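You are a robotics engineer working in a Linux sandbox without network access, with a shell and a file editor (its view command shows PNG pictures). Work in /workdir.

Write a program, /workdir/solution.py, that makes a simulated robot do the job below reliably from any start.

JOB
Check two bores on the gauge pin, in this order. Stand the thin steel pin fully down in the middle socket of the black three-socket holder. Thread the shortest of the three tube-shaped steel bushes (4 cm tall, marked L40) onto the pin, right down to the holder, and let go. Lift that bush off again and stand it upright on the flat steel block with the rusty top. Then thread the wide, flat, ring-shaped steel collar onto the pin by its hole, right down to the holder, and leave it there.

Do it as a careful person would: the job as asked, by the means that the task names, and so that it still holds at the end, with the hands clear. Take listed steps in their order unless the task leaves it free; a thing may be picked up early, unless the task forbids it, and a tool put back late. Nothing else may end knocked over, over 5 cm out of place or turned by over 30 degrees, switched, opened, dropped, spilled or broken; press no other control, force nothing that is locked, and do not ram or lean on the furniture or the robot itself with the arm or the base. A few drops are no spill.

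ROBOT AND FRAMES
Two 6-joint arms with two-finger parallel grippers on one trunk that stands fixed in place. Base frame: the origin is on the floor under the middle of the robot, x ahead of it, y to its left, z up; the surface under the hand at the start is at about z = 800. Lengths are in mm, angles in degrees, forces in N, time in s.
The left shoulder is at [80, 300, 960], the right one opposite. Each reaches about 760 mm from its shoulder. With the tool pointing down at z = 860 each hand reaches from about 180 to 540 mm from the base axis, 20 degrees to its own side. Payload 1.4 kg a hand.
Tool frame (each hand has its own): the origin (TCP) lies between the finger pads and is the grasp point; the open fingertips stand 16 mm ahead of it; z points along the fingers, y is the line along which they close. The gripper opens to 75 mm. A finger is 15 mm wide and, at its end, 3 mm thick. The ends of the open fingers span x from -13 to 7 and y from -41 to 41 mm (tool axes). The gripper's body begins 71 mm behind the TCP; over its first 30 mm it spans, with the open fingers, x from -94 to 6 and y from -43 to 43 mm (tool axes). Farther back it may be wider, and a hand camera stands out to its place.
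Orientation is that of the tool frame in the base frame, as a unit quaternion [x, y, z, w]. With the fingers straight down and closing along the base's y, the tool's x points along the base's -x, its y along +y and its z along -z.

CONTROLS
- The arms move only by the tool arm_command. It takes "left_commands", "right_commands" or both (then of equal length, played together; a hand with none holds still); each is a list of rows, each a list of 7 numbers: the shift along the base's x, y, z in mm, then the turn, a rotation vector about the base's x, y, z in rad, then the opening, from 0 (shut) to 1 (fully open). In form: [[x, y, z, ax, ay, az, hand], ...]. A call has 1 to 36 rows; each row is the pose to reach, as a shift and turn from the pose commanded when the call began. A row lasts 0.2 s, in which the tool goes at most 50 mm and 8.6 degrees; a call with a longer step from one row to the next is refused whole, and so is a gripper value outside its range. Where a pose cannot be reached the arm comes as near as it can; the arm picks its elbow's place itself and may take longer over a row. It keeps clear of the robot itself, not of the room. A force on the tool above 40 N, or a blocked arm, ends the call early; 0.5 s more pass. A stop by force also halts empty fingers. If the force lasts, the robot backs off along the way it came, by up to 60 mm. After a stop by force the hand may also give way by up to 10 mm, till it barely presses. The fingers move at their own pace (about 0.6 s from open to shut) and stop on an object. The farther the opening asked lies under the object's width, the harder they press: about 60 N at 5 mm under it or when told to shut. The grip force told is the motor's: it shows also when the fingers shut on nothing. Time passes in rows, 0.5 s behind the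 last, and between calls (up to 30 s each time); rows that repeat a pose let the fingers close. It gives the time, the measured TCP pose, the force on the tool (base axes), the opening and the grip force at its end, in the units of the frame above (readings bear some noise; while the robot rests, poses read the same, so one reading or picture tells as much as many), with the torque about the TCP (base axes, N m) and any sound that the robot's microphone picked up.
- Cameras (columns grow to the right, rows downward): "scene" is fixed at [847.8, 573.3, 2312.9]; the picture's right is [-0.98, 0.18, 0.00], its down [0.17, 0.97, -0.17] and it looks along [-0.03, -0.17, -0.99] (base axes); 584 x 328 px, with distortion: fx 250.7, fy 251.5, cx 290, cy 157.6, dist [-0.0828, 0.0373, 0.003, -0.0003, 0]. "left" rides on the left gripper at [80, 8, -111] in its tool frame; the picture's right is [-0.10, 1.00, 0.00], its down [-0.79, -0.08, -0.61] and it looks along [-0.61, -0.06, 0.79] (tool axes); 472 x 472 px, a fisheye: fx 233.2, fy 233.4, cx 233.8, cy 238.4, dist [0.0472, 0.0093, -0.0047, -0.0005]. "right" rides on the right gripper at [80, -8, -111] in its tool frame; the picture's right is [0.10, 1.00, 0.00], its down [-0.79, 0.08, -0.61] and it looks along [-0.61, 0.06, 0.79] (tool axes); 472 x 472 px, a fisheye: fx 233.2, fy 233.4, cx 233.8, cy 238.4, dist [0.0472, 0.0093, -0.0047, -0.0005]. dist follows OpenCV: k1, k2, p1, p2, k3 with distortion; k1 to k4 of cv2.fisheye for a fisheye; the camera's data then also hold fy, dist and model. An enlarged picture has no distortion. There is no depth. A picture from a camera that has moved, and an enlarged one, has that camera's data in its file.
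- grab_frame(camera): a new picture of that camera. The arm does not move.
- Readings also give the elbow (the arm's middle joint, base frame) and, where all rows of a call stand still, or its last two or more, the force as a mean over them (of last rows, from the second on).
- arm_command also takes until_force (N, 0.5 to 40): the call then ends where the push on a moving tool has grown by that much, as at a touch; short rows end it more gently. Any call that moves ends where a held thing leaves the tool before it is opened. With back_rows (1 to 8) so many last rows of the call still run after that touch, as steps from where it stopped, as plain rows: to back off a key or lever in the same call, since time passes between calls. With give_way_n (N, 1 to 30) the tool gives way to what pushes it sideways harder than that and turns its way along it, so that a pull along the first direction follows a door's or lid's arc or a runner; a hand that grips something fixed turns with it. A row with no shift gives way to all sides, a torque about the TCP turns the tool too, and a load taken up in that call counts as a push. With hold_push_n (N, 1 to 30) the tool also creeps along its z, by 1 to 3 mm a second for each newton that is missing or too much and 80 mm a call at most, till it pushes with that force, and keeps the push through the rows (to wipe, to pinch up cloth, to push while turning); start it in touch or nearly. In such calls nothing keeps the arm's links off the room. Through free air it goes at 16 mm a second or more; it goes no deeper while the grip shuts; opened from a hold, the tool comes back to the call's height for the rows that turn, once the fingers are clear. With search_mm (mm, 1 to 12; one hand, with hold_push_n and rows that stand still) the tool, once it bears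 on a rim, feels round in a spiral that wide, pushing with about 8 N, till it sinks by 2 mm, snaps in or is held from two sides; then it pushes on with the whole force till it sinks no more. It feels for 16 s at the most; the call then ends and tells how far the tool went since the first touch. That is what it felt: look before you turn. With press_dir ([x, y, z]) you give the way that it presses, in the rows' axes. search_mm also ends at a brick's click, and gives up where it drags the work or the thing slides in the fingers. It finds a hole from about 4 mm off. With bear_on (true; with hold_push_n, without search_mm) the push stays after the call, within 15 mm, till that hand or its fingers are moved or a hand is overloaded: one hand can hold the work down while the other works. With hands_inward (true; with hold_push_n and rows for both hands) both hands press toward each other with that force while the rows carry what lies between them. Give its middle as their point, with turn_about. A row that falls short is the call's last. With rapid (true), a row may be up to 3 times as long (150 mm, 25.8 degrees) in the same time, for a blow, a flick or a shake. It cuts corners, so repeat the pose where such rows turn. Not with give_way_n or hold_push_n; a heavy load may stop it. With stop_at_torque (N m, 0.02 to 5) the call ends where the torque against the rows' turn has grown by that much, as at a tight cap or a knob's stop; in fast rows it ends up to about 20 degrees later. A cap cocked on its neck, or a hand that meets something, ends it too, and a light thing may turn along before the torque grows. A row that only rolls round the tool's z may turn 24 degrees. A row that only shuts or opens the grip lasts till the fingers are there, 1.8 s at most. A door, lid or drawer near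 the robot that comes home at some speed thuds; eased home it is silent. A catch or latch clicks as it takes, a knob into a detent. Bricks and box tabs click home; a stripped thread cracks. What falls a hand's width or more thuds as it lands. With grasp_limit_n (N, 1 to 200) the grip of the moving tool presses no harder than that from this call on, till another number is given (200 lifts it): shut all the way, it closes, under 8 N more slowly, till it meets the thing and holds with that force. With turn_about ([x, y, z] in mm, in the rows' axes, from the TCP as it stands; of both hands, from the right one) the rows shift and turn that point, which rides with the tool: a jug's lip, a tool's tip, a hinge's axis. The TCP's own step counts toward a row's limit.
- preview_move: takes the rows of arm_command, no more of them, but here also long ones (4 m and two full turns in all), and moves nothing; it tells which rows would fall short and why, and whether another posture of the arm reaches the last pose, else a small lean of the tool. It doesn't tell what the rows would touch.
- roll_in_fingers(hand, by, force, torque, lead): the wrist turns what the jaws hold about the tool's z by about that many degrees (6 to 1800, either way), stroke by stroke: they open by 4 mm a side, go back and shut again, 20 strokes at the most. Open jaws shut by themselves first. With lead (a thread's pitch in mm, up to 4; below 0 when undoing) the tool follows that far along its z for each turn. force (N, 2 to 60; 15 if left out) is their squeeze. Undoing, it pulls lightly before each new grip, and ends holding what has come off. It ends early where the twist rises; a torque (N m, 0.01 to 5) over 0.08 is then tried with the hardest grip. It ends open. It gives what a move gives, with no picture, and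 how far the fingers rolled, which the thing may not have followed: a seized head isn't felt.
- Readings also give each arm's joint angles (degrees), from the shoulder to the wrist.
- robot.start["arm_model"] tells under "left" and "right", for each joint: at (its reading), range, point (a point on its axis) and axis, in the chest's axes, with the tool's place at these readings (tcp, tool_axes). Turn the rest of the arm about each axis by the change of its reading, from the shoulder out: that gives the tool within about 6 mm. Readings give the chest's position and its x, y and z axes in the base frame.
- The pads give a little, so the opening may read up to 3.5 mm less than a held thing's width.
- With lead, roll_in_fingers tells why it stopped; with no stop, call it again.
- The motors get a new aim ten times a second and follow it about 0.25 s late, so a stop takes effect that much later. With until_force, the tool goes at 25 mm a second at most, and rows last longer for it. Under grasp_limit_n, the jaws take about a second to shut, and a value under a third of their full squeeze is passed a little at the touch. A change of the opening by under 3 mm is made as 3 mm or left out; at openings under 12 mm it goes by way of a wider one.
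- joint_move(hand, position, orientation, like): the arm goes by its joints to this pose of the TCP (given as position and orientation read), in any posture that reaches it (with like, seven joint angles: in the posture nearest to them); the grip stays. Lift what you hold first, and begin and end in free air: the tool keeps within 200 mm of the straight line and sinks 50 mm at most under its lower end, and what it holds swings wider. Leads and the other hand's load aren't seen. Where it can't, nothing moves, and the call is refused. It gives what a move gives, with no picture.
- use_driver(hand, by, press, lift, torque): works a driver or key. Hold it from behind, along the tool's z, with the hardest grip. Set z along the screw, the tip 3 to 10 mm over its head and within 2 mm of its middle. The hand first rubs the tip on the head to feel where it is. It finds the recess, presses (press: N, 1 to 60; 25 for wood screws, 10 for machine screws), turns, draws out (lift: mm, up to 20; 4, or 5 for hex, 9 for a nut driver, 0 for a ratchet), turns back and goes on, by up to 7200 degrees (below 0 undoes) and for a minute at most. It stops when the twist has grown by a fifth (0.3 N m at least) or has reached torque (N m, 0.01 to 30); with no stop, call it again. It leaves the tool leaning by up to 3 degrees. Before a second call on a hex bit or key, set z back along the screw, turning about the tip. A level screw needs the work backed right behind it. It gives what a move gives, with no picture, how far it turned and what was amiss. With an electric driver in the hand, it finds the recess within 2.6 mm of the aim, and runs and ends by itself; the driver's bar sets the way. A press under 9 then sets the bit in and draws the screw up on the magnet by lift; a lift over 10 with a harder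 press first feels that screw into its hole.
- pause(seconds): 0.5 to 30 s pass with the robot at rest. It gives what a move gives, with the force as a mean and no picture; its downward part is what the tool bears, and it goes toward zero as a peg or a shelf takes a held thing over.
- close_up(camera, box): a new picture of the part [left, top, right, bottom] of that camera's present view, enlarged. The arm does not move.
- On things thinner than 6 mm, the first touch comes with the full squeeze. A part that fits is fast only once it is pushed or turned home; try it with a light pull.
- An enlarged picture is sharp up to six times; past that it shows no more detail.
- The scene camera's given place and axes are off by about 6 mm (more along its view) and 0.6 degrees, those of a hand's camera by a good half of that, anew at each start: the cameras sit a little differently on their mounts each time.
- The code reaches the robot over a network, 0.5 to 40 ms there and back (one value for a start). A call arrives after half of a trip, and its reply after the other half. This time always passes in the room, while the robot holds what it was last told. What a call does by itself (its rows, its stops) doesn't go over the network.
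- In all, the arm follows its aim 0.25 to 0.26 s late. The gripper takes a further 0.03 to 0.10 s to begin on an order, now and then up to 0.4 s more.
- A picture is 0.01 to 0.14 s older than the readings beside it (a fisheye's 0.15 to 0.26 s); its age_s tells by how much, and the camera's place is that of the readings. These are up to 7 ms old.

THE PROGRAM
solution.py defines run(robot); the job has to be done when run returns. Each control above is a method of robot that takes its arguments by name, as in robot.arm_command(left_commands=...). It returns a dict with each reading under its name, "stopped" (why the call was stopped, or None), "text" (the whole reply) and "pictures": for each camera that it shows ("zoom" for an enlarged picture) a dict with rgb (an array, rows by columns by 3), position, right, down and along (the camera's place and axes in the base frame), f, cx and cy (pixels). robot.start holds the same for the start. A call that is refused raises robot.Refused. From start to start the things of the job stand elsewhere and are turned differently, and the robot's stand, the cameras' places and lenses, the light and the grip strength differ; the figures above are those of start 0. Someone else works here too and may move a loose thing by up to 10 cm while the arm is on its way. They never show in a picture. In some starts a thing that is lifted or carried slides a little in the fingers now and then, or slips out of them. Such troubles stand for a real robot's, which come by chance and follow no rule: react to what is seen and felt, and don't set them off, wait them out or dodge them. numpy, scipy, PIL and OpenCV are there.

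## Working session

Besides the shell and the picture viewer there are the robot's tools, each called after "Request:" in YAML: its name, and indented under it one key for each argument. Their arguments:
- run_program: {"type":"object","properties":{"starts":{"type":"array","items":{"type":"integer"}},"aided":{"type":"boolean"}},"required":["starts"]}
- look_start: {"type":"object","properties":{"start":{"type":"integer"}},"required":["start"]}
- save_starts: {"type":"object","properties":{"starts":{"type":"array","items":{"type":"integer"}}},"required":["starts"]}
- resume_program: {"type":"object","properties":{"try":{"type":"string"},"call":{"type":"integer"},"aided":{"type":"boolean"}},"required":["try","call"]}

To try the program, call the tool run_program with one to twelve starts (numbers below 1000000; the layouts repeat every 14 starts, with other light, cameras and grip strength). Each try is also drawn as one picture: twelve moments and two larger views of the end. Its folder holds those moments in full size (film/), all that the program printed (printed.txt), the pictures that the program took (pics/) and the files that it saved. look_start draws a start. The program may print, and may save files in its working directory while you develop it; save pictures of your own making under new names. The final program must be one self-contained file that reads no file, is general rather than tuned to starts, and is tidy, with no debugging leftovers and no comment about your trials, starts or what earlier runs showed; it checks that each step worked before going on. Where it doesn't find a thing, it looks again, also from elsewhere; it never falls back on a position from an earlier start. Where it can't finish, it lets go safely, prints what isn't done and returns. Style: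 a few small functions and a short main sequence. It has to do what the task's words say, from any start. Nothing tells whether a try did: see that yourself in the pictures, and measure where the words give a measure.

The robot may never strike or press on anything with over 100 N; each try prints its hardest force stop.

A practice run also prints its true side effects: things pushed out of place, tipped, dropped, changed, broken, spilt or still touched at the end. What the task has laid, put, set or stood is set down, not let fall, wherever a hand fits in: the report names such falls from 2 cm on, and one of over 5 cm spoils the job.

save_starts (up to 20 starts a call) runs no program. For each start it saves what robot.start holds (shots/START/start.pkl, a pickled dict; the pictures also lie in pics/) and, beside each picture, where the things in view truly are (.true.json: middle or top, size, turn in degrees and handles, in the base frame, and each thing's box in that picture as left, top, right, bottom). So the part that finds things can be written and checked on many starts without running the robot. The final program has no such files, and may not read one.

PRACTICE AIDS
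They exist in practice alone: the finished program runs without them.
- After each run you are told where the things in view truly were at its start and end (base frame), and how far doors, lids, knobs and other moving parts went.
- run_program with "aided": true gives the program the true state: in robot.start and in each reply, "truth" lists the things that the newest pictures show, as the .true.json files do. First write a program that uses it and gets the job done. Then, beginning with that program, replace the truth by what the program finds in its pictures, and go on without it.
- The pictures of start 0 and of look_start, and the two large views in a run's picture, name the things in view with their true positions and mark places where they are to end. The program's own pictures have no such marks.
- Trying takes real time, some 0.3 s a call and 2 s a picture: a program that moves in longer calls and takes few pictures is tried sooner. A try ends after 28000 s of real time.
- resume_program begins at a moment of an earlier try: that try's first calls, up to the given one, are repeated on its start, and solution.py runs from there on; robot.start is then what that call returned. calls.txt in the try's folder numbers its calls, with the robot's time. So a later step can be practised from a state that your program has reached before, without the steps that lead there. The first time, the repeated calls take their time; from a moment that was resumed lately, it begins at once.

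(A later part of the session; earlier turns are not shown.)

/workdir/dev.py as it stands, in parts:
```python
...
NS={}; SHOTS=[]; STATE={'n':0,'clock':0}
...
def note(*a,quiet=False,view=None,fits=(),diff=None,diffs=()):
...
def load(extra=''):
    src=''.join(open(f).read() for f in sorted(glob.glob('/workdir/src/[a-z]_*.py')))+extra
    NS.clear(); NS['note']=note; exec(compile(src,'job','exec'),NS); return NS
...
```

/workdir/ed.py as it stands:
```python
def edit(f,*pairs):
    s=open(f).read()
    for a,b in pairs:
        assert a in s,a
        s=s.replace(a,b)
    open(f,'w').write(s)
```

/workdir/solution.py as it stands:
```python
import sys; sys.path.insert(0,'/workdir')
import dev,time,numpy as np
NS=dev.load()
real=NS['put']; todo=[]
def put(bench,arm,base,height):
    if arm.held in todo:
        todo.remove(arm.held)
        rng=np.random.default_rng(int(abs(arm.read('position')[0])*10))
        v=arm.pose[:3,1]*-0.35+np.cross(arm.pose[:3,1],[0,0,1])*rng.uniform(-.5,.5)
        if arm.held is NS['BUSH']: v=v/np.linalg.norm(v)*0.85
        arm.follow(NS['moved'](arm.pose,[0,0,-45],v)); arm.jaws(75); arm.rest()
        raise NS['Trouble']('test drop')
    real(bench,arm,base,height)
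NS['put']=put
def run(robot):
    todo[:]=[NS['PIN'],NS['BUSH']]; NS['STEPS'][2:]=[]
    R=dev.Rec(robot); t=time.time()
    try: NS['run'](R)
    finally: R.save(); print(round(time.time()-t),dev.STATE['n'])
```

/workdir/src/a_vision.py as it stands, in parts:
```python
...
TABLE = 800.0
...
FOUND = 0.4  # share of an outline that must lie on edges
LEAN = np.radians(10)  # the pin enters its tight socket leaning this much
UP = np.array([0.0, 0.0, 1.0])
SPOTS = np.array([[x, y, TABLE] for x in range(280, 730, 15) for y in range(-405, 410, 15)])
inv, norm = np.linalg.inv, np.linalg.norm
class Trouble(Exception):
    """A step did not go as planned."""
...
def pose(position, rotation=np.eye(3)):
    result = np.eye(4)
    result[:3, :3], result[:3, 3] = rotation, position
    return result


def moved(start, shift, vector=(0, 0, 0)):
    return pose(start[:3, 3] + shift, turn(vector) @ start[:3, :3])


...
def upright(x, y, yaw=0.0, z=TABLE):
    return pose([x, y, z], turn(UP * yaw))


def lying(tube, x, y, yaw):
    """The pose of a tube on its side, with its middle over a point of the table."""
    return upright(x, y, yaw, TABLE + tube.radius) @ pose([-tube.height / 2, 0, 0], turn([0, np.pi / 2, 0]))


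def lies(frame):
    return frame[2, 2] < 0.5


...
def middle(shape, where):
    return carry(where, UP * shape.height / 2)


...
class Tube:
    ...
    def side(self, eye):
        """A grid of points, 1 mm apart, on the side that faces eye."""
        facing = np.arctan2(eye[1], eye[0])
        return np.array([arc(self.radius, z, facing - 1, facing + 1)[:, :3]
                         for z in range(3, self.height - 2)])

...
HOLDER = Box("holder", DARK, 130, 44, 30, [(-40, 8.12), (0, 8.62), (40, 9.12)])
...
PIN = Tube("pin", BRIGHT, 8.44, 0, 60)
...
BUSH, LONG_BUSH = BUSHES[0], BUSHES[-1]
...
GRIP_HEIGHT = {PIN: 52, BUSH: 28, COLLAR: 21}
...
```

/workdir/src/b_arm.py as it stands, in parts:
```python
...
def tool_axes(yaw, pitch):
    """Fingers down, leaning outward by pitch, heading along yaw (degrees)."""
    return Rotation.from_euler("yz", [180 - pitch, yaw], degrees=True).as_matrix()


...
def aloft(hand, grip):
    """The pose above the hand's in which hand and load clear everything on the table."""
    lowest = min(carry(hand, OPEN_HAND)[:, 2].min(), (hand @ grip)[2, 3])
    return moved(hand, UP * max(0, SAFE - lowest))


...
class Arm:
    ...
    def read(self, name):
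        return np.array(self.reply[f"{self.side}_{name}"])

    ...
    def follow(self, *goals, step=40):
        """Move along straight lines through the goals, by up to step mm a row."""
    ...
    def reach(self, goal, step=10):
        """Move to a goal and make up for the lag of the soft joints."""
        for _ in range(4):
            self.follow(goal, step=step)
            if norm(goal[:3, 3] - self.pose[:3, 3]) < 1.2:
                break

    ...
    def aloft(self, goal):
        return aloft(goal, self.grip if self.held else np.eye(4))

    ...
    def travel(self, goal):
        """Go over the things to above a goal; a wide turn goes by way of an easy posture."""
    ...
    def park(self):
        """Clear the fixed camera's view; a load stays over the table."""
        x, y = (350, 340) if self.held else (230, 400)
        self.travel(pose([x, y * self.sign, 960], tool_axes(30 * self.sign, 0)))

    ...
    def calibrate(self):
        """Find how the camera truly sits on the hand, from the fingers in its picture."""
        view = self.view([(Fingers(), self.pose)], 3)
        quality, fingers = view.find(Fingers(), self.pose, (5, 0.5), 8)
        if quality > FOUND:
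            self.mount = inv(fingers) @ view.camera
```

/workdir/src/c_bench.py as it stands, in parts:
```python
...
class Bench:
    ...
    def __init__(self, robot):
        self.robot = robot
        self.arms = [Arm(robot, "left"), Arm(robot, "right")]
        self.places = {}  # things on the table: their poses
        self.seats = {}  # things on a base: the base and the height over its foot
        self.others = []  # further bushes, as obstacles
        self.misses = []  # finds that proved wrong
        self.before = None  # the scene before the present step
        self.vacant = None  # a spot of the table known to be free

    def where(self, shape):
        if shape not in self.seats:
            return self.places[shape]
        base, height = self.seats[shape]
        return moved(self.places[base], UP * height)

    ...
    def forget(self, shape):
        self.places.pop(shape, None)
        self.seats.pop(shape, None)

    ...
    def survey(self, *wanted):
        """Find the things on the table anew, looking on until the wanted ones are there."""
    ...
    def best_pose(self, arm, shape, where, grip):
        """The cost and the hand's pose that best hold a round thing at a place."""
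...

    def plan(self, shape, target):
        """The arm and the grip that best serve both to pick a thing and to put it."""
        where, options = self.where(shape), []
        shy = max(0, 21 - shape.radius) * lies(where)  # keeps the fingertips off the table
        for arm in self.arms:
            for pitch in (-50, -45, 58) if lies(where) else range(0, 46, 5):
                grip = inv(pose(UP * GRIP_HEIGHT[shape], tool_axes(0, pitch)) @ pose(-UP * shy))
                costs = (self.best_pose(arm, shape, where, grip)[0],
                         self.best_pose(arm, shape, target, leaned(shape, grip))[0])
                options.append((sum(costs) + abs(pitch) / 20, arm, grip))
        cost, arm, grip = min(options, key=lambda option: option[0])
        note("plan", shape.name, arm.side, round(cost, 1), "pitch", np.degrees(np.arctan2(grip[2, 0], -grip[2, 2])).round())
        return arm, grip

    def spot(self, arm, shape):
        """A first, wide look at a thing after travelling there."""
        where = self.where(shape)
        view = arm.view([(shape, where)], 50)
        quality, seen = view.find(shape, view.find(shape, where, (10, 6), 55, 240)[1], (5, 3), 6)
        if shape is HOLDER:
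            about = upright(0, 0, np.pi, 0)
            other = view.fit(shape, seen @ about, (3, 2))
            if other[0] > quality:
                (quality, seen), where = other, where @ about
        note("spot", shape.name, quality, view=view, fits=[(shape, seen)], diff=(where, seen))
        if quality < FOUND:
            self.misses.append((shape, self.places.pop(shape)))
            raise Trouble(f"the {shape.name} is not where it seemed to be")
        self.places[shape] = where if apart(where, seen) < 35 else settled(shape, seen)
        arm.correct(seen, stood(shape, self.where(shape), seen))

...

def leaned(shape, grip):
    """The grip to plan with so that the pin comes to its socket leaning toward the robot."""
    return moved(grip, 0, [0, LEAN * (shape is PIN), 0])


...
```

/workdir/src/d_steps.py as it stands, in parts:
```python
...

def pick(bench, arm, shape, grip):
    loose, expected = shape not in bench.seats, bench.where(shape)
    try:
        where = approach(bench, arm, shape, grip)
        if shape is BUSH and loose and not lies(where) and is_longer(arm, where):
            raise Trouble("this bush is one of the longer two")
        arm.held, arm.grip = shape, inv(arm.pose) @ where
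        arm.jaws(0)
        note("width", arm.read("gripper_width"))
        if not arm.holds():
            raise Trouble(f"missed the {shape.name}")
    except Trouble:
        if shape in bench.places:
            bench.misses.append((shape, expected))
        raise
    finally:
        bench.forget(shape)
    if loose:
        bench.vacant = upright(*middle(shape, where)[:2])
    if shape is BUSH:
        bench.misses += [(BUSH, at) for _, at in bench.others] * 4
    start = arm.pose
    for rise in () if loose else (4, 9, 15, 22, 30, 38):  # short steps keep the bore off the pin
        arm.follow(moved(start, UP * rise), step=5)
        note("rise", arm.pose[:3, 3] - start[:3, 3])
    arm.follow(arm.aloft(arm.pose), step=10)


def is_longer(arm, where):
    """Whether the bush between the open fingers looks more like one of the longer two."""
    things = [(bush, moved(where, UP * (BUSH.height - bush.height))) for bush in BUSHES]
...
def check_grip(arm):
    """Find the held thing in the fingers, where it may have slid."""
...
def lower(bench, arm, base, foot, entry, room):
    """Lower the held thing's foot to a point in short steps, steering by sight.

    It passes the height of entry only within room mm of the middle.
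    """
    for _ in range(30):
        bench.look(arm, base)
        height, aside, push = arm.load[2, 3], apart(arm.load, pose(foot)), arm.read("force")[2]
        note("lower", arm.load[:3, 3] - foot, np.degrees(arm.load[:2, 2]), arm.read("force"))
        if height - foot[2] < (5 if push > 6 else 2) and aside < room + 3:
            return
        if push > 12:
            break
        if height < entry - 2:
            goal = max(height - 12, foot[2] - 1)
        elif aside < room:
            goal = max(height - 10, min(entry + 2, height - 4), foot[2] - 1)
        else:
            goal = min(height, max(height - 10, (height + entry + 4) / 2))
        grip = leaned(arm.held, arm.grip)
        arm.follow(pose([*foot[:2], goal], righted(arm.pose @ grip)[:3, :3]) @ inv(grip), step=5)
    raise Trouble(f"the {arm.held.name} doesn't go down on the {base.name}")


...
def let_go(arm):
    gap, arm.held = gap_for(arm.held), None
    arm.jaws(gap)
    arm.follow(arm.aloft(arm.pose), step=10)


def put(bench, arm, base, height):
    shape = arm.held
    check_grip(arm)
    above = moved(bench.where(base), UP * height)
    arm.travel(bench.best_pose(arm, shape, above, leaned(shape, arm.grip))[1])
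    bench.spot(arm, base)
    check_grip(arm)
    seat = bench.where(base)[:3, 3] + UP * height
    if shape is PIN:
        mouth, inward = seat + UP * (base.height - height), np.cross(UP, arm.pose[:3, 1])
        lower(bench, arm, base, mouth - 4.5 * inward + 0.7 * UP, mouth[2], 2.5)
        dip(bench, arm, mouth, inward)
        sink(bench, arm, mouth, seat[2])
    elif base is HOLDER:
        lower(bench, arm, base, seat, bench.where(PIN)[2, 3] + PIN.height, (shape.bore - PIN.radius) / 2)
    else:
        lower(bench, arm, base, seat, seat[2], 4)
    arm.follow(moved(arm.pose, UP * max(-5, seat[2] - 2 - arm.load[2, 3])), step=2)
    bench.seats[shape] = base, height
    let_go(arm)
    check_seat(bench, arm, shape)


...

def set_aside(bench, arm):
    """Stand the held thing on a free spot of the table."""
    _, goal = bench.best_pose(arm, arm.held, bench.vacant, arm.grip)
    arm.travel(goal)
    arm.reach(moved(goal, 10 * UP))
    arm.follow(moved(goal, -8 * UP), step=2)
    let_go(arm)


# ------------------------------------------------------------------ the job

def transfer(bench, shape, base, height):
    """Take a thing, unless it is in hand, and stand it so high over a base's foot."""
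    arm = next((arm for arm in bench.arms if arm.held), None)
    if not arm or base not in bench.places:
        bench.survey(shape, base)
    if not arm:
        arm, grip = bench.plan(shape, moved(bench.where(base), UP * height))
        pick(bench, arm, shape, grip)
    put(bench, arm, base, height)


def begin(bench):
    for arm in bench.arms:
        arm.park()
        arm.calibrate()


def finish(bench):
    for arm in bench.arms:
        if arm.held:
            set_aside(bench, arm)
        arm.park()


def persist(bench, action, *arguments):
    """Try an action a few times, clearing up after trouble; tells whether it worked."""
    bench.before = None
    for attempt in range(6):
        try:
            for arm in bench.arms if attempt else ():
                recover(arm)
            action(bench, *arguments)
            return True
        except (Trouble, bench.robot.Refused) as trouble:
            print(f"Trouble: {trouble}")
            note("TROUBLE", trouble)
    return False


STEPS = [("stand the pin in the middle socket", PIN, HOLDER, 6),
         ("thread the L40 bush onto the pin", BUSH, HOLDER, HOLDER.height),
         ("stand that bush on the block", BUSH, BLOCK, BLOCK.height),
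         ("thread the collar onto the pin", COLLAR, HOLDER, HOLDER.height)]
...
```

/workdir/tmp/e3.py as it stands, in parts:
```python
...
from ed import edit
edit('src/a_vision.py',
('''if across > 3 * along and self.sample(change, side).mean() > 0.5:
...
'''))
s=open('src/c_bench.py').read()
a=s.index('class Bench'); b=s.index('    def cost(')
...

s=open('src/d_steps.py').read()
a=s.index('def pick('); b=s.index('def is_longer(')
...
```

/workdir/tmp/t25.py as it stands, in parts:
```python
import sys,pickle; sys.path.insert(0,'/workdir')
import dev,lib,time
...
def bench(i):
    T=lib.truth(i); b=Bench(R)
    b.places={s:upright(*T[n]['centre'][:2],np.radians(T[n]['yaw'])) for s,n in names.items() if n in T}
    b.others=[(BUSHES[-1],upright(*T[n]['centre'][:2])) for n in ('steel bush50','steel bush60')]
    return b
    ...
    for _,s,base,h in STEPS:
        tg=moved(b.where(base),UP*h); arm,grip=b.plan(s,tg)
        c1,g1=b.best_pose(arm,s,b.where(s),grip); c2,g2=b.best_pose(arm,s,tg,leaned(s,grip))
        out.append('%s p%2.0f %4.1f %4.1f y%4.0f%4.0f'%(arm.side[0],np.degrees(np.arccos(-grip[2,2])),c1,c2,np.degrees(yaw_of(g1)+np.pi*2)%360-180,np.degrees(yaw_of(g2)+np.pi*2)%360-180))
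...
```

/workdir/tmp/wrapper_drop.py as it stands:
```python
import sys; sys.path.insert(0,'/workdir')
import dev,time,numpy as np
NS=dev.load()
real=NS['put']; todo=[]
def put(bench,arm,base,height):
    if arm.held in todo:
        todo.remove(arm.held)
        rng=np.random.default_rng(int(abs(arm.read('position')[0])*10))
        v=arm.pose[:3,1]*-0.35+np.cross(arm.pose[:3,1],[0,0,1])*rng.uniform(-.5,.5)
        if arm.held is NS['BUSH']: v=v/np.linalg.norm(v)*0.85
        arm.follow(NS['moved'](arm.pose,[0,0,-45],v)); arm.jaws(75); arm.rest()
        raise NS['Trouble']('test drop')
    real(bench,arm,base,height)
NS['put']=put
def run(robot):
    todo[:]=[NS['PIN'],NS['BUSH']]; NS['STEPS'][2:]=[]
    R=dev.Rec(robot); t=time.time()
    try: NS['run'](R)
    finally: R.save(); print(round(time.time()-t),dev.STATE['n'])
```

```bash
cd /workdir; cat > tmp/e4.py <<'E'
import sys; sys.path.insert(0,'/workdir')
from ed import edit
edit('src/a_vision.py',
('''LEAN = np.radians(10)  # the pin enters its tight socket leaning this much
''',''))
edit('src/c_bench.py',
('''        self.vacant = None  # a spot of the table known to be free
''','''        self.vacant = []  # spots of the table known to be free
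        self.refuge = None  # where the held thing can be left
'''),
('''def leaned(shape, grip):
    """The grip to plan with so that the pin comes to its socket leaning toward the robot."""
    return moved(grip, 0, [0, LEAN * (shape is PIN), 0])
''','''def pitch_of(grip):
    """How far the fingers lean outward when the thing in them is upright."""
    return np.degrees(np.arctan2(grip[0, 2], -grip[2, 2]))


def leaned(shape, grip, target):
    """The grip to plan with, so that a thing comes to its target leaning where that helps.

    The pin enters its tight socket aslant; a bush that is stood on the table
    drops flat by itself, which keeps a steep hand off the table.
    """
    if lies(target):
        lean = 0
    elif target[2, 3] > TABLE:
        lean = 10 * (shape is PIN)
    else:
        lean = (np.clip(pitch_of(grip), -30, 40) - pitch_of(grip)) * (shape is BUSH)
    return moved(grip, 0, [0, np.radians(lean), 0])
'''))
s=open('src/c_bench.py').read()
a=s.index('    def plan('); b=s.index('    def spot(')
s=s[:a]+'''    def plan(self, shape, where, target):
        """The cost, arm and grip that best serve both to pick a thing and to put it."""
        pitches, height, shy, options = range(0, 46, 5), GRIP_HEIGHT[shape], 0, []
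        if lies(where):
            pitches, shy = (-50, -45, 58), max(0, 19.5 - shape.radius)
        if lies(target):
            pitches, height = (-90, -75, -60, -45), shape.height / 2
        for arm in self.arms:
            for pitch in pitches:
                grip = inv(pose(UP * height, tool_axes(0, pitch)) @ pose(-UP * shy))
                costs = (self.best_pose(arm, shape, where, grip)[0],
                         self.best_pose(arm, shape, target, leaned(shape, grip, target))[0])
                options.append((sum(costs) + abs(pitch) / 20, arm, grip))
        return min(options, key=lambda option: option[0])

    def rescue(self, shape, where):
        """Where to take a fallen thing: upright if the hand can turn so far, else to lie more handily."""
        options = [(self.plan(shape, where, spot)[0], spot) for spot in self.vacant]
        if min(cost for cost, _ in options) > 35:
            for spot in self.vacant:
                for yaw in np.radians(np.arange(0, 180, 20)):
                    laid = lying(shape, *spot[:2, 3], yaw)
                    options.append((self.plan(shape, where, laid)[0] + self.plan(shape, laid, spot)[0], laid))
        return min(options, key=lambda option: option[0])[1]

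'''+s[b:]
s=s.replace('''    return moved(grip, 0, [0, np.radians(lean), 0])''','''    return moved(grip, 0, [0, np.radians(lean), 0])''')
open('src/c_bench.py','w').write(s)
edit('src/d_steps.py',
('''def pick(bench, arm, shape, grip):
    loose, expected = shape not in bench.seats, bench.where(shape)
    try:
''','''def pick(bench, shape, target):
    """Take a thing with the arm and grip that suit its target; returns the arm."""
    loose, expected = shape not in bench.seats, bench.where(shape)
    if lies(expected):
        target = bench.refuge = bench.rescue(shape, expected)
    cost, arm, grip = bench.plan(shape, expected, target)
    note("plan", shape.name, arm.side, cost, "pitch", pitch_of(grip), target[:3, 3].round(), lies(target))
    if cost > 100:
        raise Trouble(f"no hand gets at the {shape.name}")
    try:
'''),
('''    if loose:
        bench.vacant = upright(*middle(shape, where)[:2])
''','''    if loose and not lies(where):
        bench.refuge = upright(*where[:2, 3])
        bench.vacant.append(bench.refuge)
'''),
('''    arm.follow(arm.aloft(arm.pose), step=10)


def is_longer''','''    arm.follow(arm.aloft(arm.pose), step=10)
    return arm


def is_longer'''),
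('''grip = leaned(arm.held, arm.grip)
''','''grip = leaned(arm.held, arm.grip, pose(foot))
'''),
('''leaned(shape, arm.grip))[1])''','''leaned(shape, arm.grip, above))[1])'''),
)
s=open('src/d_steps.py').read()
a=s.index('def set_aside('); b=s.index('def begin(')
s=s[:a]+'''def set_aside(bench, arm):
    """Leave the held thing on a free spot of the table, lowering it by feel."""
    shape, spot = arm.held, bench.refuge
    for look in (True, False):
        _, goal = bench.best_pose(arm, shape, spot, leaned(shape, arm.grip, spot))
        arm.travel(goal)
        if look:
            check_grip(arm)
    arm.reach(moved(goal, 18 * UP))
    for _ in range(10):
        arm.follow(pose([*goal[:2, 3], arm.pose[2, 3] - 4], goal[:3, :3]), step=2)
        note("aside", arm.pose[:3, 3] - goal[:3, 3], np.degrees(arm.load[:2, 2]), arm.read("force"))
        if arm.read("force")[2] > 3.5:
            break
    bench.places[shape] = spot
    let_go(arm)


# ------------------------------------------------------------------ the job

def transfer(bench, shape, base, height):
    """Take a thing and stand it so high over a base's foot; False if it had to be set aside first."""
    arm = next((arm for arm in bench.arms if arm.held), None)
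    if not arm or base not in bench.places:
        bench.survey(shape, base)
    arm = arm or pick(bench, shape, moved(bench.where(base), UP * height))
    if not -15 < pitch_of(arm.grip) < 52:
        set_aside(bench, arm)
        return False
    put(bench, arm, base, height)
    return True


'''+s[b:]
s=s.replace('''        arm.calibrate()
''','''        arm.calibrate()
    return True
''').replace('''            set_aside(bench, arm)
        arm.park()
''','''            set_aside(bench, arm)
        arm.park()
    return True
''').replace('''            action(bench, *arguments)
            return True
''','''            if action(bench, *arguments):
                return True
''').replace("for attempt in range(6):","for attempt in range(8):")
open('src/d_steps.py','w').write(s)
E
python tmp/e4.py
python - <<'E'
from ed import edit
edit('/workdir/tmp/t25.py',("arm,grip=b.plan(s,tg)","_,arm,grip=b.plan(s,b.where(s),tg)"),("leaned(s,grip)","leaned(s,grip,tg)"))
E
cat > tmp/t34.py <<'E'
import sys; sys.path.insert(0,'/workdir'); sys.path.insert(0,'/workdir/tmp')
from t25 import *
import dev; dev.NS['note']=lambda *a,**k:None
rng=np.random.default_rng(0)
for i in range(int(sys.argv[1]),14,2):
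  for (_,s,base,h) in STEPS[:2]:
    b=bench(i); out=[]
    b.vacant=[b.places[PIN]]+[b.places[BUSH]]*(s is BUSH)
    p=b.places[s][:2,3]
    if s is BUSH: b.forget(PIN); b.seats[PIN]=(HOLDER,6)
    for yaw in range(0,180,36):
        w=b.places[s]=lying(s,*p,np.radians(yaw))
        tg=b.rescue(s,w); c,arm,grip=b.plan(s,w,tg)
        out.append('%s%3.0f %4.0f %s'%(arm.side[0],pitch_of(grip),c,'L%3.0f'%min(b.plan(s,tg,v)[0] for v in b.vacant) if lies(tg) else '    '))
    print('%2d %-4s'%(i,s.name[:4]),p.round(),' |'.join(out),flush=True)
E
python tmp/t34.py 0 > tmp/o0 & python tmp/t34.py 1 > tmp/o1; wait; sort -n tmp/o0 tmp/o1
```

```text
 0 bush [485.   2.] r 45   60      |r 45   58      |r 45   56      |r 45   61      |l 45   58     
 0 pin  [478. 142.] l 60  123 L 16 |l 90  134 L 16 |l-58   23      |l 50  201      |l 90  144 L 16
 1 bush [458. -21.] l 45   60      |l 45   63      |l 45   61      |l 60    5 L 57 |l 60    5 L 57
 1 pin  [526. 228.] l 50   14      |l 60    4 L  9 |l-58   14      |l 60    4 L  9 |l 50   12     
 2 bush [545. -68.] r 60    6 L 58 |r 45   58      |r 45   58      |l 60   84 L 56 |r 60   26 L 58
 2 pin  [447. 123.] l 50   14      |l 50   13      |l-58   10      |l 50   11      |l 50   13     
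 3 bush [645. -31.] l 60  164 L 56 |r 45  136      |l 45  277      |l 60  183 L 56 |l 45   86     
 3 pin  [572. 290.] l 50   12      |l 60    4 L  8 |l 60   16 L  8 |l-58    8      |l 50   12     
 4 bush [ 410. -190.] r 75    4 L 55 |r 75    4 L 55 |r 45   56      |r 60    3 L 55 |l 45   56     
 4 pin  [390. 141.] l 50   15      |l 75    4 L 10 |l-58   10      |l 50   13      |l 50   16     
 5 bush [456. -27.] l 45   57      |l 45   69      |l 60   10 L 56 |l 60    7 L 56 |l 60    7 L 56
 5 pin  [471. 229.] l 50   13      |l-58   30      |l-58   32      |l-58    9      |l 50   12     
 6 bush [597. -36.] r 45  124      |r 60   74 L124 |r 45  124      |l 60  114 L124 |l 45   17 L124
 6 pin  [555. 208.] l 50   17      |l 60    5 L 12 |l 90   75 L 12 |l-58    9      |l 50   12     
 7 bush [ 584. -115.] r 45   71      |r 45   67      |r 45   66      |r 60  123 L 64 |r 60   52 L 64
 7 pin  [555. 142.] l 50   17      |l 60    7 L 11 |l 75   83 L 15 |l-58   14      |l 45   15     
 8 bush [551.  18.] l 45   57      |r 60   42 L 68 |r 45   65      |l 75   96 L 56 |l 60    8 L 56
 8 pin  [557. 298.] l 50   11      |l 50   13      |l 60    7 L  8 |l-58    8      |l 50   11     
 9 bush [516. -88.] r 45   56      |r 60    3 L 56 |r 60    3 L 56 |l 60   65 L 57 |r 60    4 L 56
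 9 pin  [453. 156.] l 90   12 L  9 |l 60    5 L  9 |l-58   12      |l 50   12      |l 50   15     
10 bush [439.  -8.] r 45   73      |l 75   24 L 71 |l 45  119 L 71 |r 45  184      |l 60   10 L 71
10 pin  [487. 126.] l 50   14      |l 60    4 L  9 |l 50   26      |l 45   12      |l 45   13     
11 bush [ 489. -189.] r 60    3 L 56 |r 45   57      |r 45   56      |r 75    5 L 56 |r 45   59     
11 pin  [448. 149.] l 50   13      |l-58    9      |l-58   11      |l 50   11      |l 50   13     
12 bush [522. -75.] r 45   56      |r 60    3 L 56 |r 45   56      |l 60   62 L 56 |r 60    5 L 56
12 pin  [489. 211.] l 50   12      |l 50   12      |l 75    5 L  9 |l-58    9      |l 50   12     
13 bush [497. -87.] l 45   62      |r 45    7 L 60 |r 45    7 L 60 |r 45   17 L 60 |l 60   13 L 60
13 pin  [495. 127.] l 75    6 L 10 |l 75    7 L 10 |l-58   26      |l 50   13      |l 75    7 L 10
```

```bash
cd /workdir; sed -i 's/np.arctan2(grip\[0, 2\], -grip\[2, 2\])/np.arctan2(-grip[0, 2], -grip[2, 2])/' src/c_bench.py; python tmp/t34.py 0 > tmp/o0 & python tmp/t34.py 1 > tmp/o1; wait; sort -n tmp/o0 tmp/o1
```

```text
 0 bush [485.   2.] r-50   16      |l 58    8      |r-50   13      |r 58   10      |l-50   14     
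 0 pin  [478. 142.] l-60  123 L 16 |l-90  134 L 16 |l 58   23      |l-50  201      |l-90  144 L 16
 1 bush [458. -21.] l-50   14      |l-45   18      |l-50   14      |r-50   25      |l-60    5 L  8
 1 pin  [526. 228.] l-50   14      |l-60    4 L  9 |l 58   14      |l-60    4 L  9 |l-50   12     
 2 bush [545. -68.] r-60    6 L 18 |r-50   18      |r-50   18      |l-60   84 L  7 |r-60   26 L 18
 2 pin  [447. 123.] l-50   14      |l-50   13      |l 58   10      |l-50   11      |l-50   13     
 3 bush [645. -31.] l-50   93      |r-45  139      |l-45  234      |l 58  165      |l-45   43     
 3 pin  [572. 290.] l-50   12      |l-60    4 L  8 |l-60   16 L  8 |l 58    8      |l-50   12     
 4 bush [ 410. -190.] r-50   12      |r-50   12      |r 58    8      |r 58    6      |r-50   10     
 4 pin  [390. 141.] l-50   15      |l-75    4 L 10 |l 58   10      |l-50   13      |l-50   16     
 5 bush [456. -27.] l-50   11      |r-50   23      |r-50   20      |r-45   20      |l-60    8 L  6
 5 pin  [471. 229.] l-50   13      |l 58   30      |l 58   32      |l 58    9      |l-50   12     
 6 bush [597. -36.] l-45   25      |r-50   72      |r-45   72      |l-60  114 L 21 |l-50   23     
 6 pin  [555. 208.] l-50   17      |l-60    5 L 12 |l-90   75 L 12 |l 58    9      |l-50   12     
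 7 bush [ 584. -115.] r-50   28      |r-50   23      |r-45   24      |r-60  122 L 23 |r-60   51 L 23
 7 pin  [555. 142.] l-50   17      |l-60    7 L 11 |l-75   83 L 15 |l 58   14      |l-45   15     
 8 bush [551.  18.] l-50   12      |l-50   49      |r-45    7 L 12 |r 58   80      |l-50   19     
 8 pin  [557. 298.] l-50   11      |l-50   13      |l-60    7 L  8 |l 58    8      |l-50   11     
 9 bush [516. -88.] r-50   12      |r-50   14      |r-50   14      |l-50   21      |r-60    4 L 12
 9 pin  [453. 156.] l-90   12 L  9 |l-60    5 L  9 |l 58   12      |l-50   12      |l-50   15     
10 bush [439.  -8.] l-50   14      |l-75   22 L 11 |l 58   12      |l-75  120 L 11 |l-75    9 L 11
10 pin  [487. 126.] l-50   14      |l-60    4 L  9 |l-50   26      |l-45   12      |l-45   13     
11 bush [ 489. -189.] r-50   13      |r-50   10      |r 58    8      |r 58   18      |r-50   11     
11 pin  [448. 149.] l-50   13      |l 58    9      |l 58   11      |l-50   11      |l-50   13     
12 bush [522. -75.] l-45   12      |r-50   15      |r-50   12      |l-60   62 L  6 |r-60    5 L 12
12 pin  [489. 211.] l-50   12      |l-50   12      |l-75    5 L  9 |l 58    9      |l-50   12     
13 bush [497. -87.] l-45   19      |r-50   19      |r-50   18      |r-50   29      |l-50   19     
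13 pin  [495. 127.] l-75    6 L 10 |l-75    7 L 10 |l 58   26      |l-50   13      |l-75    7 L 10
```

```bash
cd /workdir; python - <<'E'
from ed import edit
edit('tmp/wrapper_drop.py',("v=v/np.linalg.norm(v)*0.85","v=v/np.linalg.norm(v)*1.2"),("[0,0,-45]","[0,0,-45 if arm.held is NS['PIN'] else -15]"))
E
cp tmp/wrapper_drop.py solution.py
```

```text
(no output)
```

Request:
run_program:
  starts: [46,51]

```text
start 46: the program ran to its end; ended at 315 s after 185 calls; force stops 1, the hardest at 46 N; side effects: none; picture: runs/024_start46/film.png
truly, at the start (base frame, mm): gauge pin middle [390.0, 141.0, 830.0], turned 141.0 degrees; middle pin socket top [358.0, 20.0, 806.0], turned -90.0 degrees; steel bush middle [410.0, -190.0, 820.0], turned 115.0 degrees; front middle pallet nest top [1473.0, 865.0, 820.0], turned -90.0 degrees; flat steel block middle [540.0, 28.0, 817.0], turned 112.0 degrees; steel collar middle [362.0, -95.0, 811.0], turned 103.0 degrees; steel bush middle [543.0, -285.0, 830.0], turned -84.0 degrees; flanged stub middle [543.0, 190.0, 822.0], turned -90.0 degrees; steel bush middle [578.0, -205.0, 825.0], turned -92.0 degrees; field meter middle [578.0, -415.0, 821.0], turned -90.0 degrees; wire brush middle [668.0, -300.0, 820.0], turned -88.0 degrees; pin holder middle [358.0, 20.0, 815.0], turned -90.0 degrees; grease tin middle [668.0, -105.0, 817.0], turned -90.0 degrees; tare key middle [631.0, 8.0, 850.0], slid to -0.0 (shut 0.0, open 2.0); demagnetiser switch middle [789.0, -344.0, 836.0], turned to -22.0 degrees (shut -22.0, open 22.0); height gauge middle [590.0, -670.0, 1047.0], turned -90.0 degrees
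truly, at the end (base frame, mm): gauge pin middle [415.0, 116.0, 809.0], turned -1.0 degrees; middle pin socket top [358.0, 20.0, 806.0], turned -90.0 degrees; steel bush middle [410.0, -190.0, 820.0], turned 115.0 degrees; front middle pallet nest top [1473.0, 865.0, 820.0], turned -90.0 degrees; flat steel block middle [540.0, 28.0, 817.0], turned 112.0 degrees; steel collar middle [362.0, -95.0, 811.0], turned 103.0 degrees; field meter on key middle [527.0, -453.0, 841.0], slid to -0.0 (shut 0.0, open 2.0); steel bush middle [543.0, -285.0, 830.0], turned -84.0 degrees; field meter middle [578.0, -415.0, 821.0], turned -90.0 degrees; flanged stub middle [543.0, 190.0, 822.0], turned -90.0 degrees; pin holder middle [358.0, 20.0, 815.0], turned -90.0 degrees; steel bush middle [578.0, -205.0, 825.0], turned -92.0 degrees; gauge on button middle [531.0, -688.0, 1093.0], slid to -0.0 (shut 0.0, open 4.0); gauge probe middle [565.0, -670.0, 1055.0], slid to 0.0 (shut 0.0, open 105.0)
truly, parts that move: tare key slides from 0 (shut) to 2 (open) mm: -0 at the start, -0 to -0 on the way, -0 at the end; demagnetiser switch turns from -22 (shut) to 22 (open) degrees: -22 at the start, -22 to -22 on the way, -22 at the end; gauge probe slides from 0 (shut) to 105 (open) mm: 0 at the start, 0 to 0 on the way, 0 at the end; field meter on key slides from 0 (shut) to 2 (open) mm: -0 at the start, -0 to -0 on the way, -0 at the end; gauge on button slides from 0 (shut) to 4 (open) mm: -0 at the start, -0 to -0 on the way, -0 at the end
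Trouble: test drop
Trouble: the left arm was stopped: stopped in row 17 (left hand): the held thing left the tool; the commanded pose is now the measured one
Trouble: the left arm was stopped: stopped in row 2 (left hand): the force on the tool passed its limit at 46 N (the readings are from after the stop); the commanded pose is now the measured one
Trouble: lost sight of the pin
Trouble: the pin is not where it seemed to be
Trouble: the pin is not where it seemed to be
Trouble: the pin is not where it seemed to be
Trouble: the pin is not where it seemed to be
Not done: stand the pin in the middle socket; thread the L40 bush onto the pin
533 185

start 51: the program ran to its end; ended at 665 s after 369 calls; force stops 0; side effects: bush tipped; picture: runs/024_start51/film.png
truly, at the start (base frame, mm): gauge pin middle [453.0, 156.0, 830.0], turned -3.0 degrees; middle pin socket top [419.0, 70.0, 806.0], turned -90.0 degrees; steel bush middle [516.0, -88.0, 820.0], turned 50.0 degrees; front middle pallet nest top [1523.0, 915.0, 820.0], turned -90.0 degrees; flat steel block middle [569.0, 71.0, 817.0], turned 85.0 degrees; steel collar middle [429.0, -204.0, 811.0], turned -91.0 degrees; field meter on key middle [588.0, -403.0, 841.0], slid to -0.0 (shut 0.0, open 2.0); steel bush middle [604.0, -235.0, 830.0], turned -84.0 degrees; flanged stub middle [604.0, 240.0, 822.0], turned -90.0 degrees; pin holder middle [419.0, 70.0, 815.0], turned -90.0 degrees; field meter middle [639.0, -365.0, 821.0], turned -90.0 degrees; steel bush middle [639.0, -155.0, 825.0], turned -92.0 degrees; wire brush middle [729.0, -250.0, 820.0], turned -88.0 degrees; tare key middle [692.0, 58.0, 850.0], slid to -0.0 (shut 0.0, open 2.0); height gauge middle [640.0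, -620.0, 1047.0], turned -90.0 degrees; grease tin middle [729.0, -55.0, 817.0], turned -90.0 degrees
truly, at the end (base frame, mm): gauge pin middle [389.0, 72.0, 836.0], turned -48.0 degrees; middle pin socket top [389.0, 72.0, 806.0], turned -72.0 degrees; steel bush middle [456.0, -163.0, 820.0], turned -134.0 degrees; front middle pallet nest top [1523.0, 915.0, 820.0], turned -90.0 degrees; flat steel block middle [569.0, 71.0, 817.0], turned 85.0 degrees; steel collar middle [429.0, -205.0, 811.0], turned -91.0 degrees; field meter on key middle [588.0, -403.0, 841.0], slid to -0.0 (shut 0.0, open 2.0); pin holder middle [389.0, 72.0, 815.0], turned -72.0 degrees; steel bush middle [604.0, -235.0, 830.0], turned -84.0 degrees; field meter middle [639.0, -365.0, 821.0], turned -90.0 degrees; flanged stub middle [604.0, 240.0, 822.0], turned -90.0 degrees
truly, parts that move: field meter on key slides from 0 (shut) to 2 (open) mm: -0 at the start, -0 to -0 on the way, -0 at the end; tare key slides from 0 (shut) to 2 (open) mm: -0 at the start, -0 to -0 on the way, -0 at the end; demagnetiser switch turns from -22 (shut) to 22 (open) degrees: -22 at the start, -22 to -22 on the way, -22 at the end
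Trouble: test drop
Trouble: the left arm was stopped: stopped in row 5 (left hand): the held thing left the tool; the commanded pose is now the measured one
Trouble: the left arm was stopped: stopped in row 18 (left hand): the held thing left the tool; the commanded pose is now the measured one
Trouble: lost sight of the pin
Trouble: the fingers don't get round the pin
Trouble: test drop
Trouble: no hand gets at the bush L40
Trouble: no hand gets at the bush L40
Trouble: no hand gets at the bush L40
Trouble: no hand gets at the bush L40
Trouble: no hand gets at the bush L40
Trouble: no hand gets at the bush L40
Trouble: no hand gets at the bush L40
Not done: thread the L40 bush onto the pin
1328 369
```

```bash
cd /workdir; grep -v "fallen" runs/024_start46/notes.txt | cut -c1-175 | awk '/TROUBLE/{t++} t>=1{print}'; grep fallen runs/024_start46/notes.txt | awk '$5>3.5 && $6>0.5'
```

```text
[32 44s] TROUBLE test drop
[47 56s] survey {'holder': [371.0, 24.0], 'block': [552.0, 33.0], 'pin': [407.0, 141.0, 'lying'], 'bush L40': [422.0, -189.0], 'collar': [374.0, -94.0], "stub's flange": [554.
[47 56s] plan pin left 13.92 pitch -50.00 [403. 146. 800.] False
[51 75s] spot pin 0.70 d[-3.6 -3.3 -1.7] r[ 3.3 -5.7 -3. ]
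[55 80s] look [0.77] d[-1.5  2.2  0.4] r[-0.  -0.   0.2]
[58 82s] look [0.88] d[-0.  -1.6 -0.8] r[-0.3 -0.1 -0.1]
[58 82s] grasp error [0.44 1.14 0.96]
[59 83s] width 15.7
[62 93s] TROUBLE the left arm was stopped: stopped in row 17 (left hand): the held thing left the tool; the commanded pose is now the measured one
[77 104s] survey {'holder': [371.0, 24.0], 'block': [550.0, 25.0], 'bush L40': [422.0, -189.0], 'collar': [374.0, -94.0], 'pin': [431.0, 92.0, 'lying'], "stub's flange": [554.
[77 104s] plan pin left 9.56 pitch 58.00 [403. 146. 800.] False
[80 122s] spot pin 0.74 d[ -0.6  -4.9 -13.1] r[-5.8 -0.5 -0.3]
[85 128s] look [0.62] d[-1.2 -0.7 -0.8] r[ 0.2 -0.   0.4]
[89 133s] TROUBLE the left arm was stopped: stopped in row 2 (left hand): the force on the tool passed its limit at 46 N (the readings are from after the stop); the commanded 
[103 145s] survey {'holder': [371.0, 24.0], 'block': [552.0, 33.0], 'bush L40': [422.0, -189.0], 'collar': [374.0, -94.0], "stub's flange": [554.0, 196.0], 'pin': [431.0, 92.0
[103 145s] plan pin left 9.74 pitch 58.00 [403. 146. 800.] False
[106 163s] spot pin 0.73 d[ 4.6 -0.1 -6.2] r[ 2.2 -5.1 -0.8]
[109 167s] lost pin 0.34 d[-1.9 -4.  -0.9] r[-0.1 -0.2 -0.2]
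[109 167s] TROUBLE lost sight of the pin
[123 179s] survey {'holder': [371.0, 24.0], 'block': [553.0, 34.0], 'bush L40': [422.0, -189.0], 'collar': [373.0, -94.0], "stub's flange": [554.0, 196.0], 'pin': [675.0, 199.
[123 179s] plan pin left 7.51 pitch 45.00 [371.  24. 806.] False
[126 200s] spot pin 0.26 d[-12.  -14.   11.1] r[ 2.1 -3.   4.1]
[126 200s] TROUBLE the pin is not where it seemed to be
[140 212s] survey {'holder': [371.0, 24.0], 'block': [552.0, 33.0], 'bush L40': [422.0, -189.0], 'collar': [373.0, -95.0], "stub's flange": [554.0, 196.0], 'pin': [675.0, 199.
[140 212s] plan pin left 7.54 pitch 45.00 [371.  24. 806.] False
[143 232s] spot pin 0.31 d[ 31.5 -27.2   4.8] r[-10.2 -17.6   1.4]
[143 232s] TROUBLE the pin is not where it seemed to be
[157 245s] survey {'holder': [371.0, 24.0], 'block': [552.0, 33.0], 'bush L40': [422.0, -188.0], 'collar': [374.0, -94.0], "stub's flange": [554.0, 196.0], 'pin': [298.0, 7.0]
[157 245s] plan pin left 1.53 pitch 0.00 [371.  24. 806.] False
[160 264s] spot pin 0.34 d[ -6.1 -64.6  20. ] r[-8.2  3.5  1.1]
[160 264s] TROUBLE the pin is not where it seemed to be
[174 276s] survey {'holder': [371.0, 24.0], 'block': [552.0, 33.0], 'bush L40': [422.0, -189.0], 'collar': [374.0, -94.0], "stub's flange": [554.0, 196.0]} [[590.0, -207.0], [
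[177 292s] survey {'holder': [371.0, 24.0], 'block': [552.0, 46.0], 'bush L40': [422.0, -189.0], 'collar': [374.0, -94.0], "stub's flange": [554.0, 196.0], 'pin': [720.0, 224.
[177 292s] plan pin left 35.42 pitch 45.00 [371.  24. 806.] False
[181 307s] spot pin 0.34 d[-36.5 -36.   17.5] r[ -8.7 -12.8  -9.3]
[181 307s] TROUBLE the pin is not where it seemed to be
[47 56s] fallen 0.62 87.10 0.89 [392. 167. 803.] 120.00
[47 56s] fallen 0.47 110.92 0.94 [388. 165. 805.] 119.00
[77 104s] fallen 0.50 43.00 0.97 [431. 122. 811.] 89.00
[77 104s] fallen 0.43 26.38 0.97 [431. 121. 809.] 96.00
[103 145s] fallen 0.52 39.63 0.97 [431. 122. 811.] 90.00
[103 145s] fallen 0.46 4.91 0.99 [420. 120. 804.] 90.00
[103 145s] fallen 0.46 nan nan [297. 444. 810.] 90.00
[103 145s] fallen 0.40 nan nan [297. 450. 811.] 91.00
[123 179s] fallen 0.48 26.13 0.96 [431. 121. 809.] 95.00
[123 179s] fallen 0.54 38.83 0.97 [431. 122. 812.] 90.00
[140 212s] fallen 0.51 39.65 0.96 [431. 122. 812.] 90.00
[140 212s] fallen 0.46 5.01 0.98 [420. 122. 807.] 90.00
[157 245s] fallen 0.50 35.62 0.97 [432. 121. 808.] 92.00
[157 245s] fallen 0.47 4.73 0.98 [420. 123. 809.] 90.00
[174 276s] fallen 0.52 40.49 0.97 [431. 122. 812.] 90.00
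[174 276s] fallen 0.48 4.88 0.98 [420. 123. 808.] 90.00
[174 276s] fallen 0.41 nan nan [297. 438. 807.] 90.00
```

```bash
cd /workdir; grep -v "fallen\|lower\|sink" runs/024_start51/notes.txt | cut -c1-185 | awk '/TROUBLE/{t++} t>=1&&t<8{print}' | awk '/ look /{if(p)next; p=1; print; next} {p=0; print}'
```

```text
[29 42s] TROUBLE test drop
[42 55s] survey {'holder': [416.0, 67.0], 'block': [562.0, 64.0], 'bush L40': [512.0, -93.0], 'collar': [426.0, -206.0], 'pin': [342.0, 282.0, 'lying'], "stub's flange": [600.0, 236.0]}
[42 55s] plan pin left 17.11 pitch -50.00 [451. 155. 800.] False
[45 70s] spot pin 0.72 d[ 0.4  0.5 -5.6] r[-10.   -5.4  -2.3]
[48 74s] look [0.92] d[-0.9 -0.4  1.2] r[-0.2  0.3  0.2]
[51 77s] grasp error [-0.44 -1.69 -0.07]
[52 78s] width 15.8
[53 80s] TROUBLE the left arm was stopped: stopped in row 5 (left hand): the held thing left the tool; the commanded pose is now the measured one
[65 92s] survey {'holder': [416.0, 67.0], 'block': [562.0, 65.0], 'bush L40': [512.0, -93.0], 'collar': [426.0, -205.0], 'pin': [334.0, 290.0, 'lying'], "stub's flange": [600.0, 236.0]}
[65 92s] plan pin left 18.13 pitch -50.00 [451. 155. 800.] False
[68 106s] spot pin 0.71 d[ 2.  -8.8 -0.3] r[-7.  -3.8  0.8]
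[73 113s] look [0.93] d[-0.6 -0.2  0.6] r[ 0.  -0.  -0.1]
[76 115s] grasp error [-0.01  0.6   0.16]
[77 116s] width 15.8
[79 123s] TROUBLE the left arm was stopped: stopped in row 18 (left hand): the held thing left the tool; the commanded pose is now the measured one
[91 134s] survey {'holder': [416.0, 67.0], 'block': [562.0, 64.0], 'bush L40': [512.0, -93.0], 'collar': [426.0, -206.0], 'pin': [431.0, 153.0, 'lying'], "stub's flange": [600.0, 236.0]
[91 134s] plan pin left 6.13 pitch -60.00 [446. 126. 808.] True
[94 156s] spot pin 0.47 d[ 4.7  1.2 -0.2] r[-4.9  4.4  5.6]
[99 162s] lost pin 0.30 d[ 0.4 -0.8  0.1] r[-0.2  0.9  1.2]
[99 162s] TROUBLE lost sight of the pin
[110 174s] survey {'holder': [416.0, 67.0], 'block': [562.0, 65.0], 'bush L40': [512.0, -93.0], 'collar': [426.0, -206.0], "stub's flange": [600.0, 236.0], 'pin': [431.0, 153.0, 'lying'
[110 174s] plan pin left 7.57 pitch -60.00 [456. 126. 808.] True
[113 199s] spot pin 0.61 d[ 4.6  3.1 -9.6] r[ 0.7 -2.8 -0.2]
[118 204s] look [0.57] d[-4.4  0.2  6.4] r[-0.3  1.2  0.9]
[123 209s] grasp error [ 8.81 -1.4   4.18]
[128 213s] look [0.68] d[-1.7  0.4 -0.2] r[ 0.  -0.2  0.1]
[128 213s] grasp error [ 9.62 -1.42  3.56]
[133 217s] look [0.75] d[-4.6 -0.8 -0. ] r[ 0.4 -1.5 -1. ]
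[133 217s] grasp error [10.88 -0.53  1.66]
[138 221s] look [0.91] d[-3.7  0.1 -1. ] r[ 0.4 -1.8 -0.2]
[138 221s] grasp error [11.01 -0.69 -0.39]
[138 221s] TROUBLE the fingers don't get round the pin
[149 233s] survey {'holder': [396.0, 65.0], 'block': [562.0, 65.0], 'bush L40': [512.0, -93.0], 'collar': [426.0, -206.0], 'pin': [430.0, 193.0, 'lying'], "stub's flange": [600.0, 236.0
[149 233s] plan pin left 12.01 pitch -50.00 [451. 155. 800.] False
[152 250s] spot pin 0.50 d[ 3.6 -9.7  1.4] r[ 4.9 -0.2 -8.3]
[157 256s] look [0.83] d[-2.6 -0.1  1.4] r[ 0.  -0.1  2.5]
[160 258s] grasp error [-0.22  2.44  0.11]
[161 259s] width 15.8
[166 270s] grip 0.85 d[  0.1 -14.9   1. ] r[-13.6  -3.2  -6.8]
[174 287s] aside [ 1.42 -1.32 16.83] [-0.22  0.09] [-0.3 -0.2 -0.8]
[175 288s] aside [-0.08 -0.62 13.33] [-0.18  0.24] [-1.  -0.5 -0.3]
[176 290s] aside [ 0.82 -0.62 10.93] [-0.45  0.43] [-0.6 -0.4  1.1]
[177 291s] aside [-0.48  0.98  4.63] [0.07 0.02] [-0.5 -0.4 -0.3]
[178 292s] aside [-0.68  0.68  3.23] [0.07 0.02] [-0.8 -0.5  3.2]
[179 294s] aside [0.22 0.88 3.23] [-0.19 -0.26] [-1.6  1.2  1.9]
[180 295s] aside [1.12 0.88 3.03] [-0.55 -0.8 ] [-2.7  2.9  3.2]
[181 296s] aside [2.32 1.28 2.73] [-0.32 -1.13] [ 1.8 -3.4  4.8]
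[196 315s] survey {'holder': [396.0, 65.0], 'block': [562.0, 65.0], 'bush L40': [512.0, -93.0], 'pin': [437.0, 129.0], 'collar': [426.0, -206.0], "stub's flange": [600.0, 236.0]} [[635.
[196 315s] plan pin left 2.42 pitch 15.00 [396.  65. 806.] False
[199 332s] spot pin 0.82 d[ 6.6 11.9  4.4] r[-0.2 -0.1 -6.7]
[204 337s] look [0.87] d[0.5 1.1 0.4] r[-0.2  0.  -0. ]
[209 342s] grasp error [0.18 2.21 0.17]
[210 343s] width 15.9
[212 346s] grip 0.74 d[ 0.3  2.1 -1.4] r[-0.1 -0.   0. ]
[215 349s] spot holder 0.94 d[ 0.6  2.9 -0.8] r[0.5 0.6 1.2]
[216 349s] grip 0.78 d[-0.1  0.1  0.2] r[-0.  -0.1 -0. ]
[217 349s] look [0.94 0.77] d[ 0.1 -0.   0.1] r[-0. -0.  0.] d[ 0.2 -0.1 -0.2] r[ 0.1 -0.   0. ]
[233 363s] dip [ 4.86 -0.7   2.43] [0.7 0.1 0.9]
[235 365s] look [0.84] d[ 0.   0.2 -0.1] r[-0. -0. -0.]
[235 365s] dip [ 4.77 -0.33  0.35] [1.7 0.1 2.7]
[237 366s] look [0.84] d[ 0.   0.2 -0.1] r[0.  0.1 0. ]
[237 366s] dip [ 4.89 -0.19  0.32] [ 3.  -1.8  3.5]
[239 368s] look [0.84] d[-0.1 -0.2 -0.1] r[-0.  -0.  -0.1]
[239 368s] dip [ 4.95 -0.01  0.32] [ 2.3 -1.1  2.4]
[241 370s] look [0.83] d[0.3 0.1 0. ] r[-0.  -0.1  0.1]
[241 370s] dip [4.87 0.1  0.36] [ 4.5 -1.9  1.9]
[243 371s] look [0.82] d[-0.   0.2 -0.2] r[ 0.1  0.1 -0. ]
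[243 371s] dip [4.48 0.32 0.29] [ 4.1 -1.9  1.6]
[245 373s] look [0.8] d[-2.8  1.9  0.1] r[ 0.  -0.1  0.3]
[245 373s] dip [ 0.64  0.21 -3.31] [ 5.3 -2.1  0.5]
[247 375s] look [0.79] d[-7.7  5.   2.2] r[0.4 0.5 1.1]
[257 385s] seat pin 0.79 d[-1.1  0.6  0.7] r[ 0.4 -0.1  0. ]
[264 392s] survey {'holder': [387.0, 72.0], 'block': [562.0, 65.0], 'bush L40': [512.0, -93.0], 'collar': [426.0, -206.0], "stub's flange": [600.0, 236.0]} [[635.0, -160.0], [598.0, -24
[264 392s] plan bush L40 right 2.49 pitch 25.00 [387.  72. 830.] False
[267 406s] spot bush L40 0.65 d[ 3.3 11.7  1.4] r[0.8 0.1 2.7]
[270 409s] look [0.9] d[-0.9  0.4  0.2] r[ 0.3 -0.2 -0. ]
[275 414s] grasp error [-1.36 -1.04 -5.14]
[278 416s] look [0.92] d[-0.  -0.1  0.2] r[ 0.1  0.  -0.4]
[278 416s] grasp error [ 0.34  0.28 -0.82]
[279 416s] lengths [0.92 0.77 0.76]
[280 417s] width 39.0
[284 425s] TROUBLE test drop
[296 439s] survey {'holder': [387.0, 71.0], 'block': [562.0, 65.0], 'bush L40': [468.0, -177.0, 'lying'], 'collar': [424.0, -209.0], "stub's flange": [600.0, 236.0]} [[635.0, -160.0], [
[296 439s] plan bush L40 left 180.14 pitch -45.00 [451. 155. 800.] False
[296 439s] TROUBLE no hand gets at the bush L40
[308 470s] survey {'holder': [387.0, 72.0], 'block': [562.0, 65.0], 'bush L40': [468.0, -177.0, 'lying'], 'collar': [424.0, -209.0], "stub's flange": [600.0, 236.0]} [[635.0, -160.0], [
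[308 470s] plan bush L40 left 180.14 pitch -45.00 [451. 155. 800.] False
```

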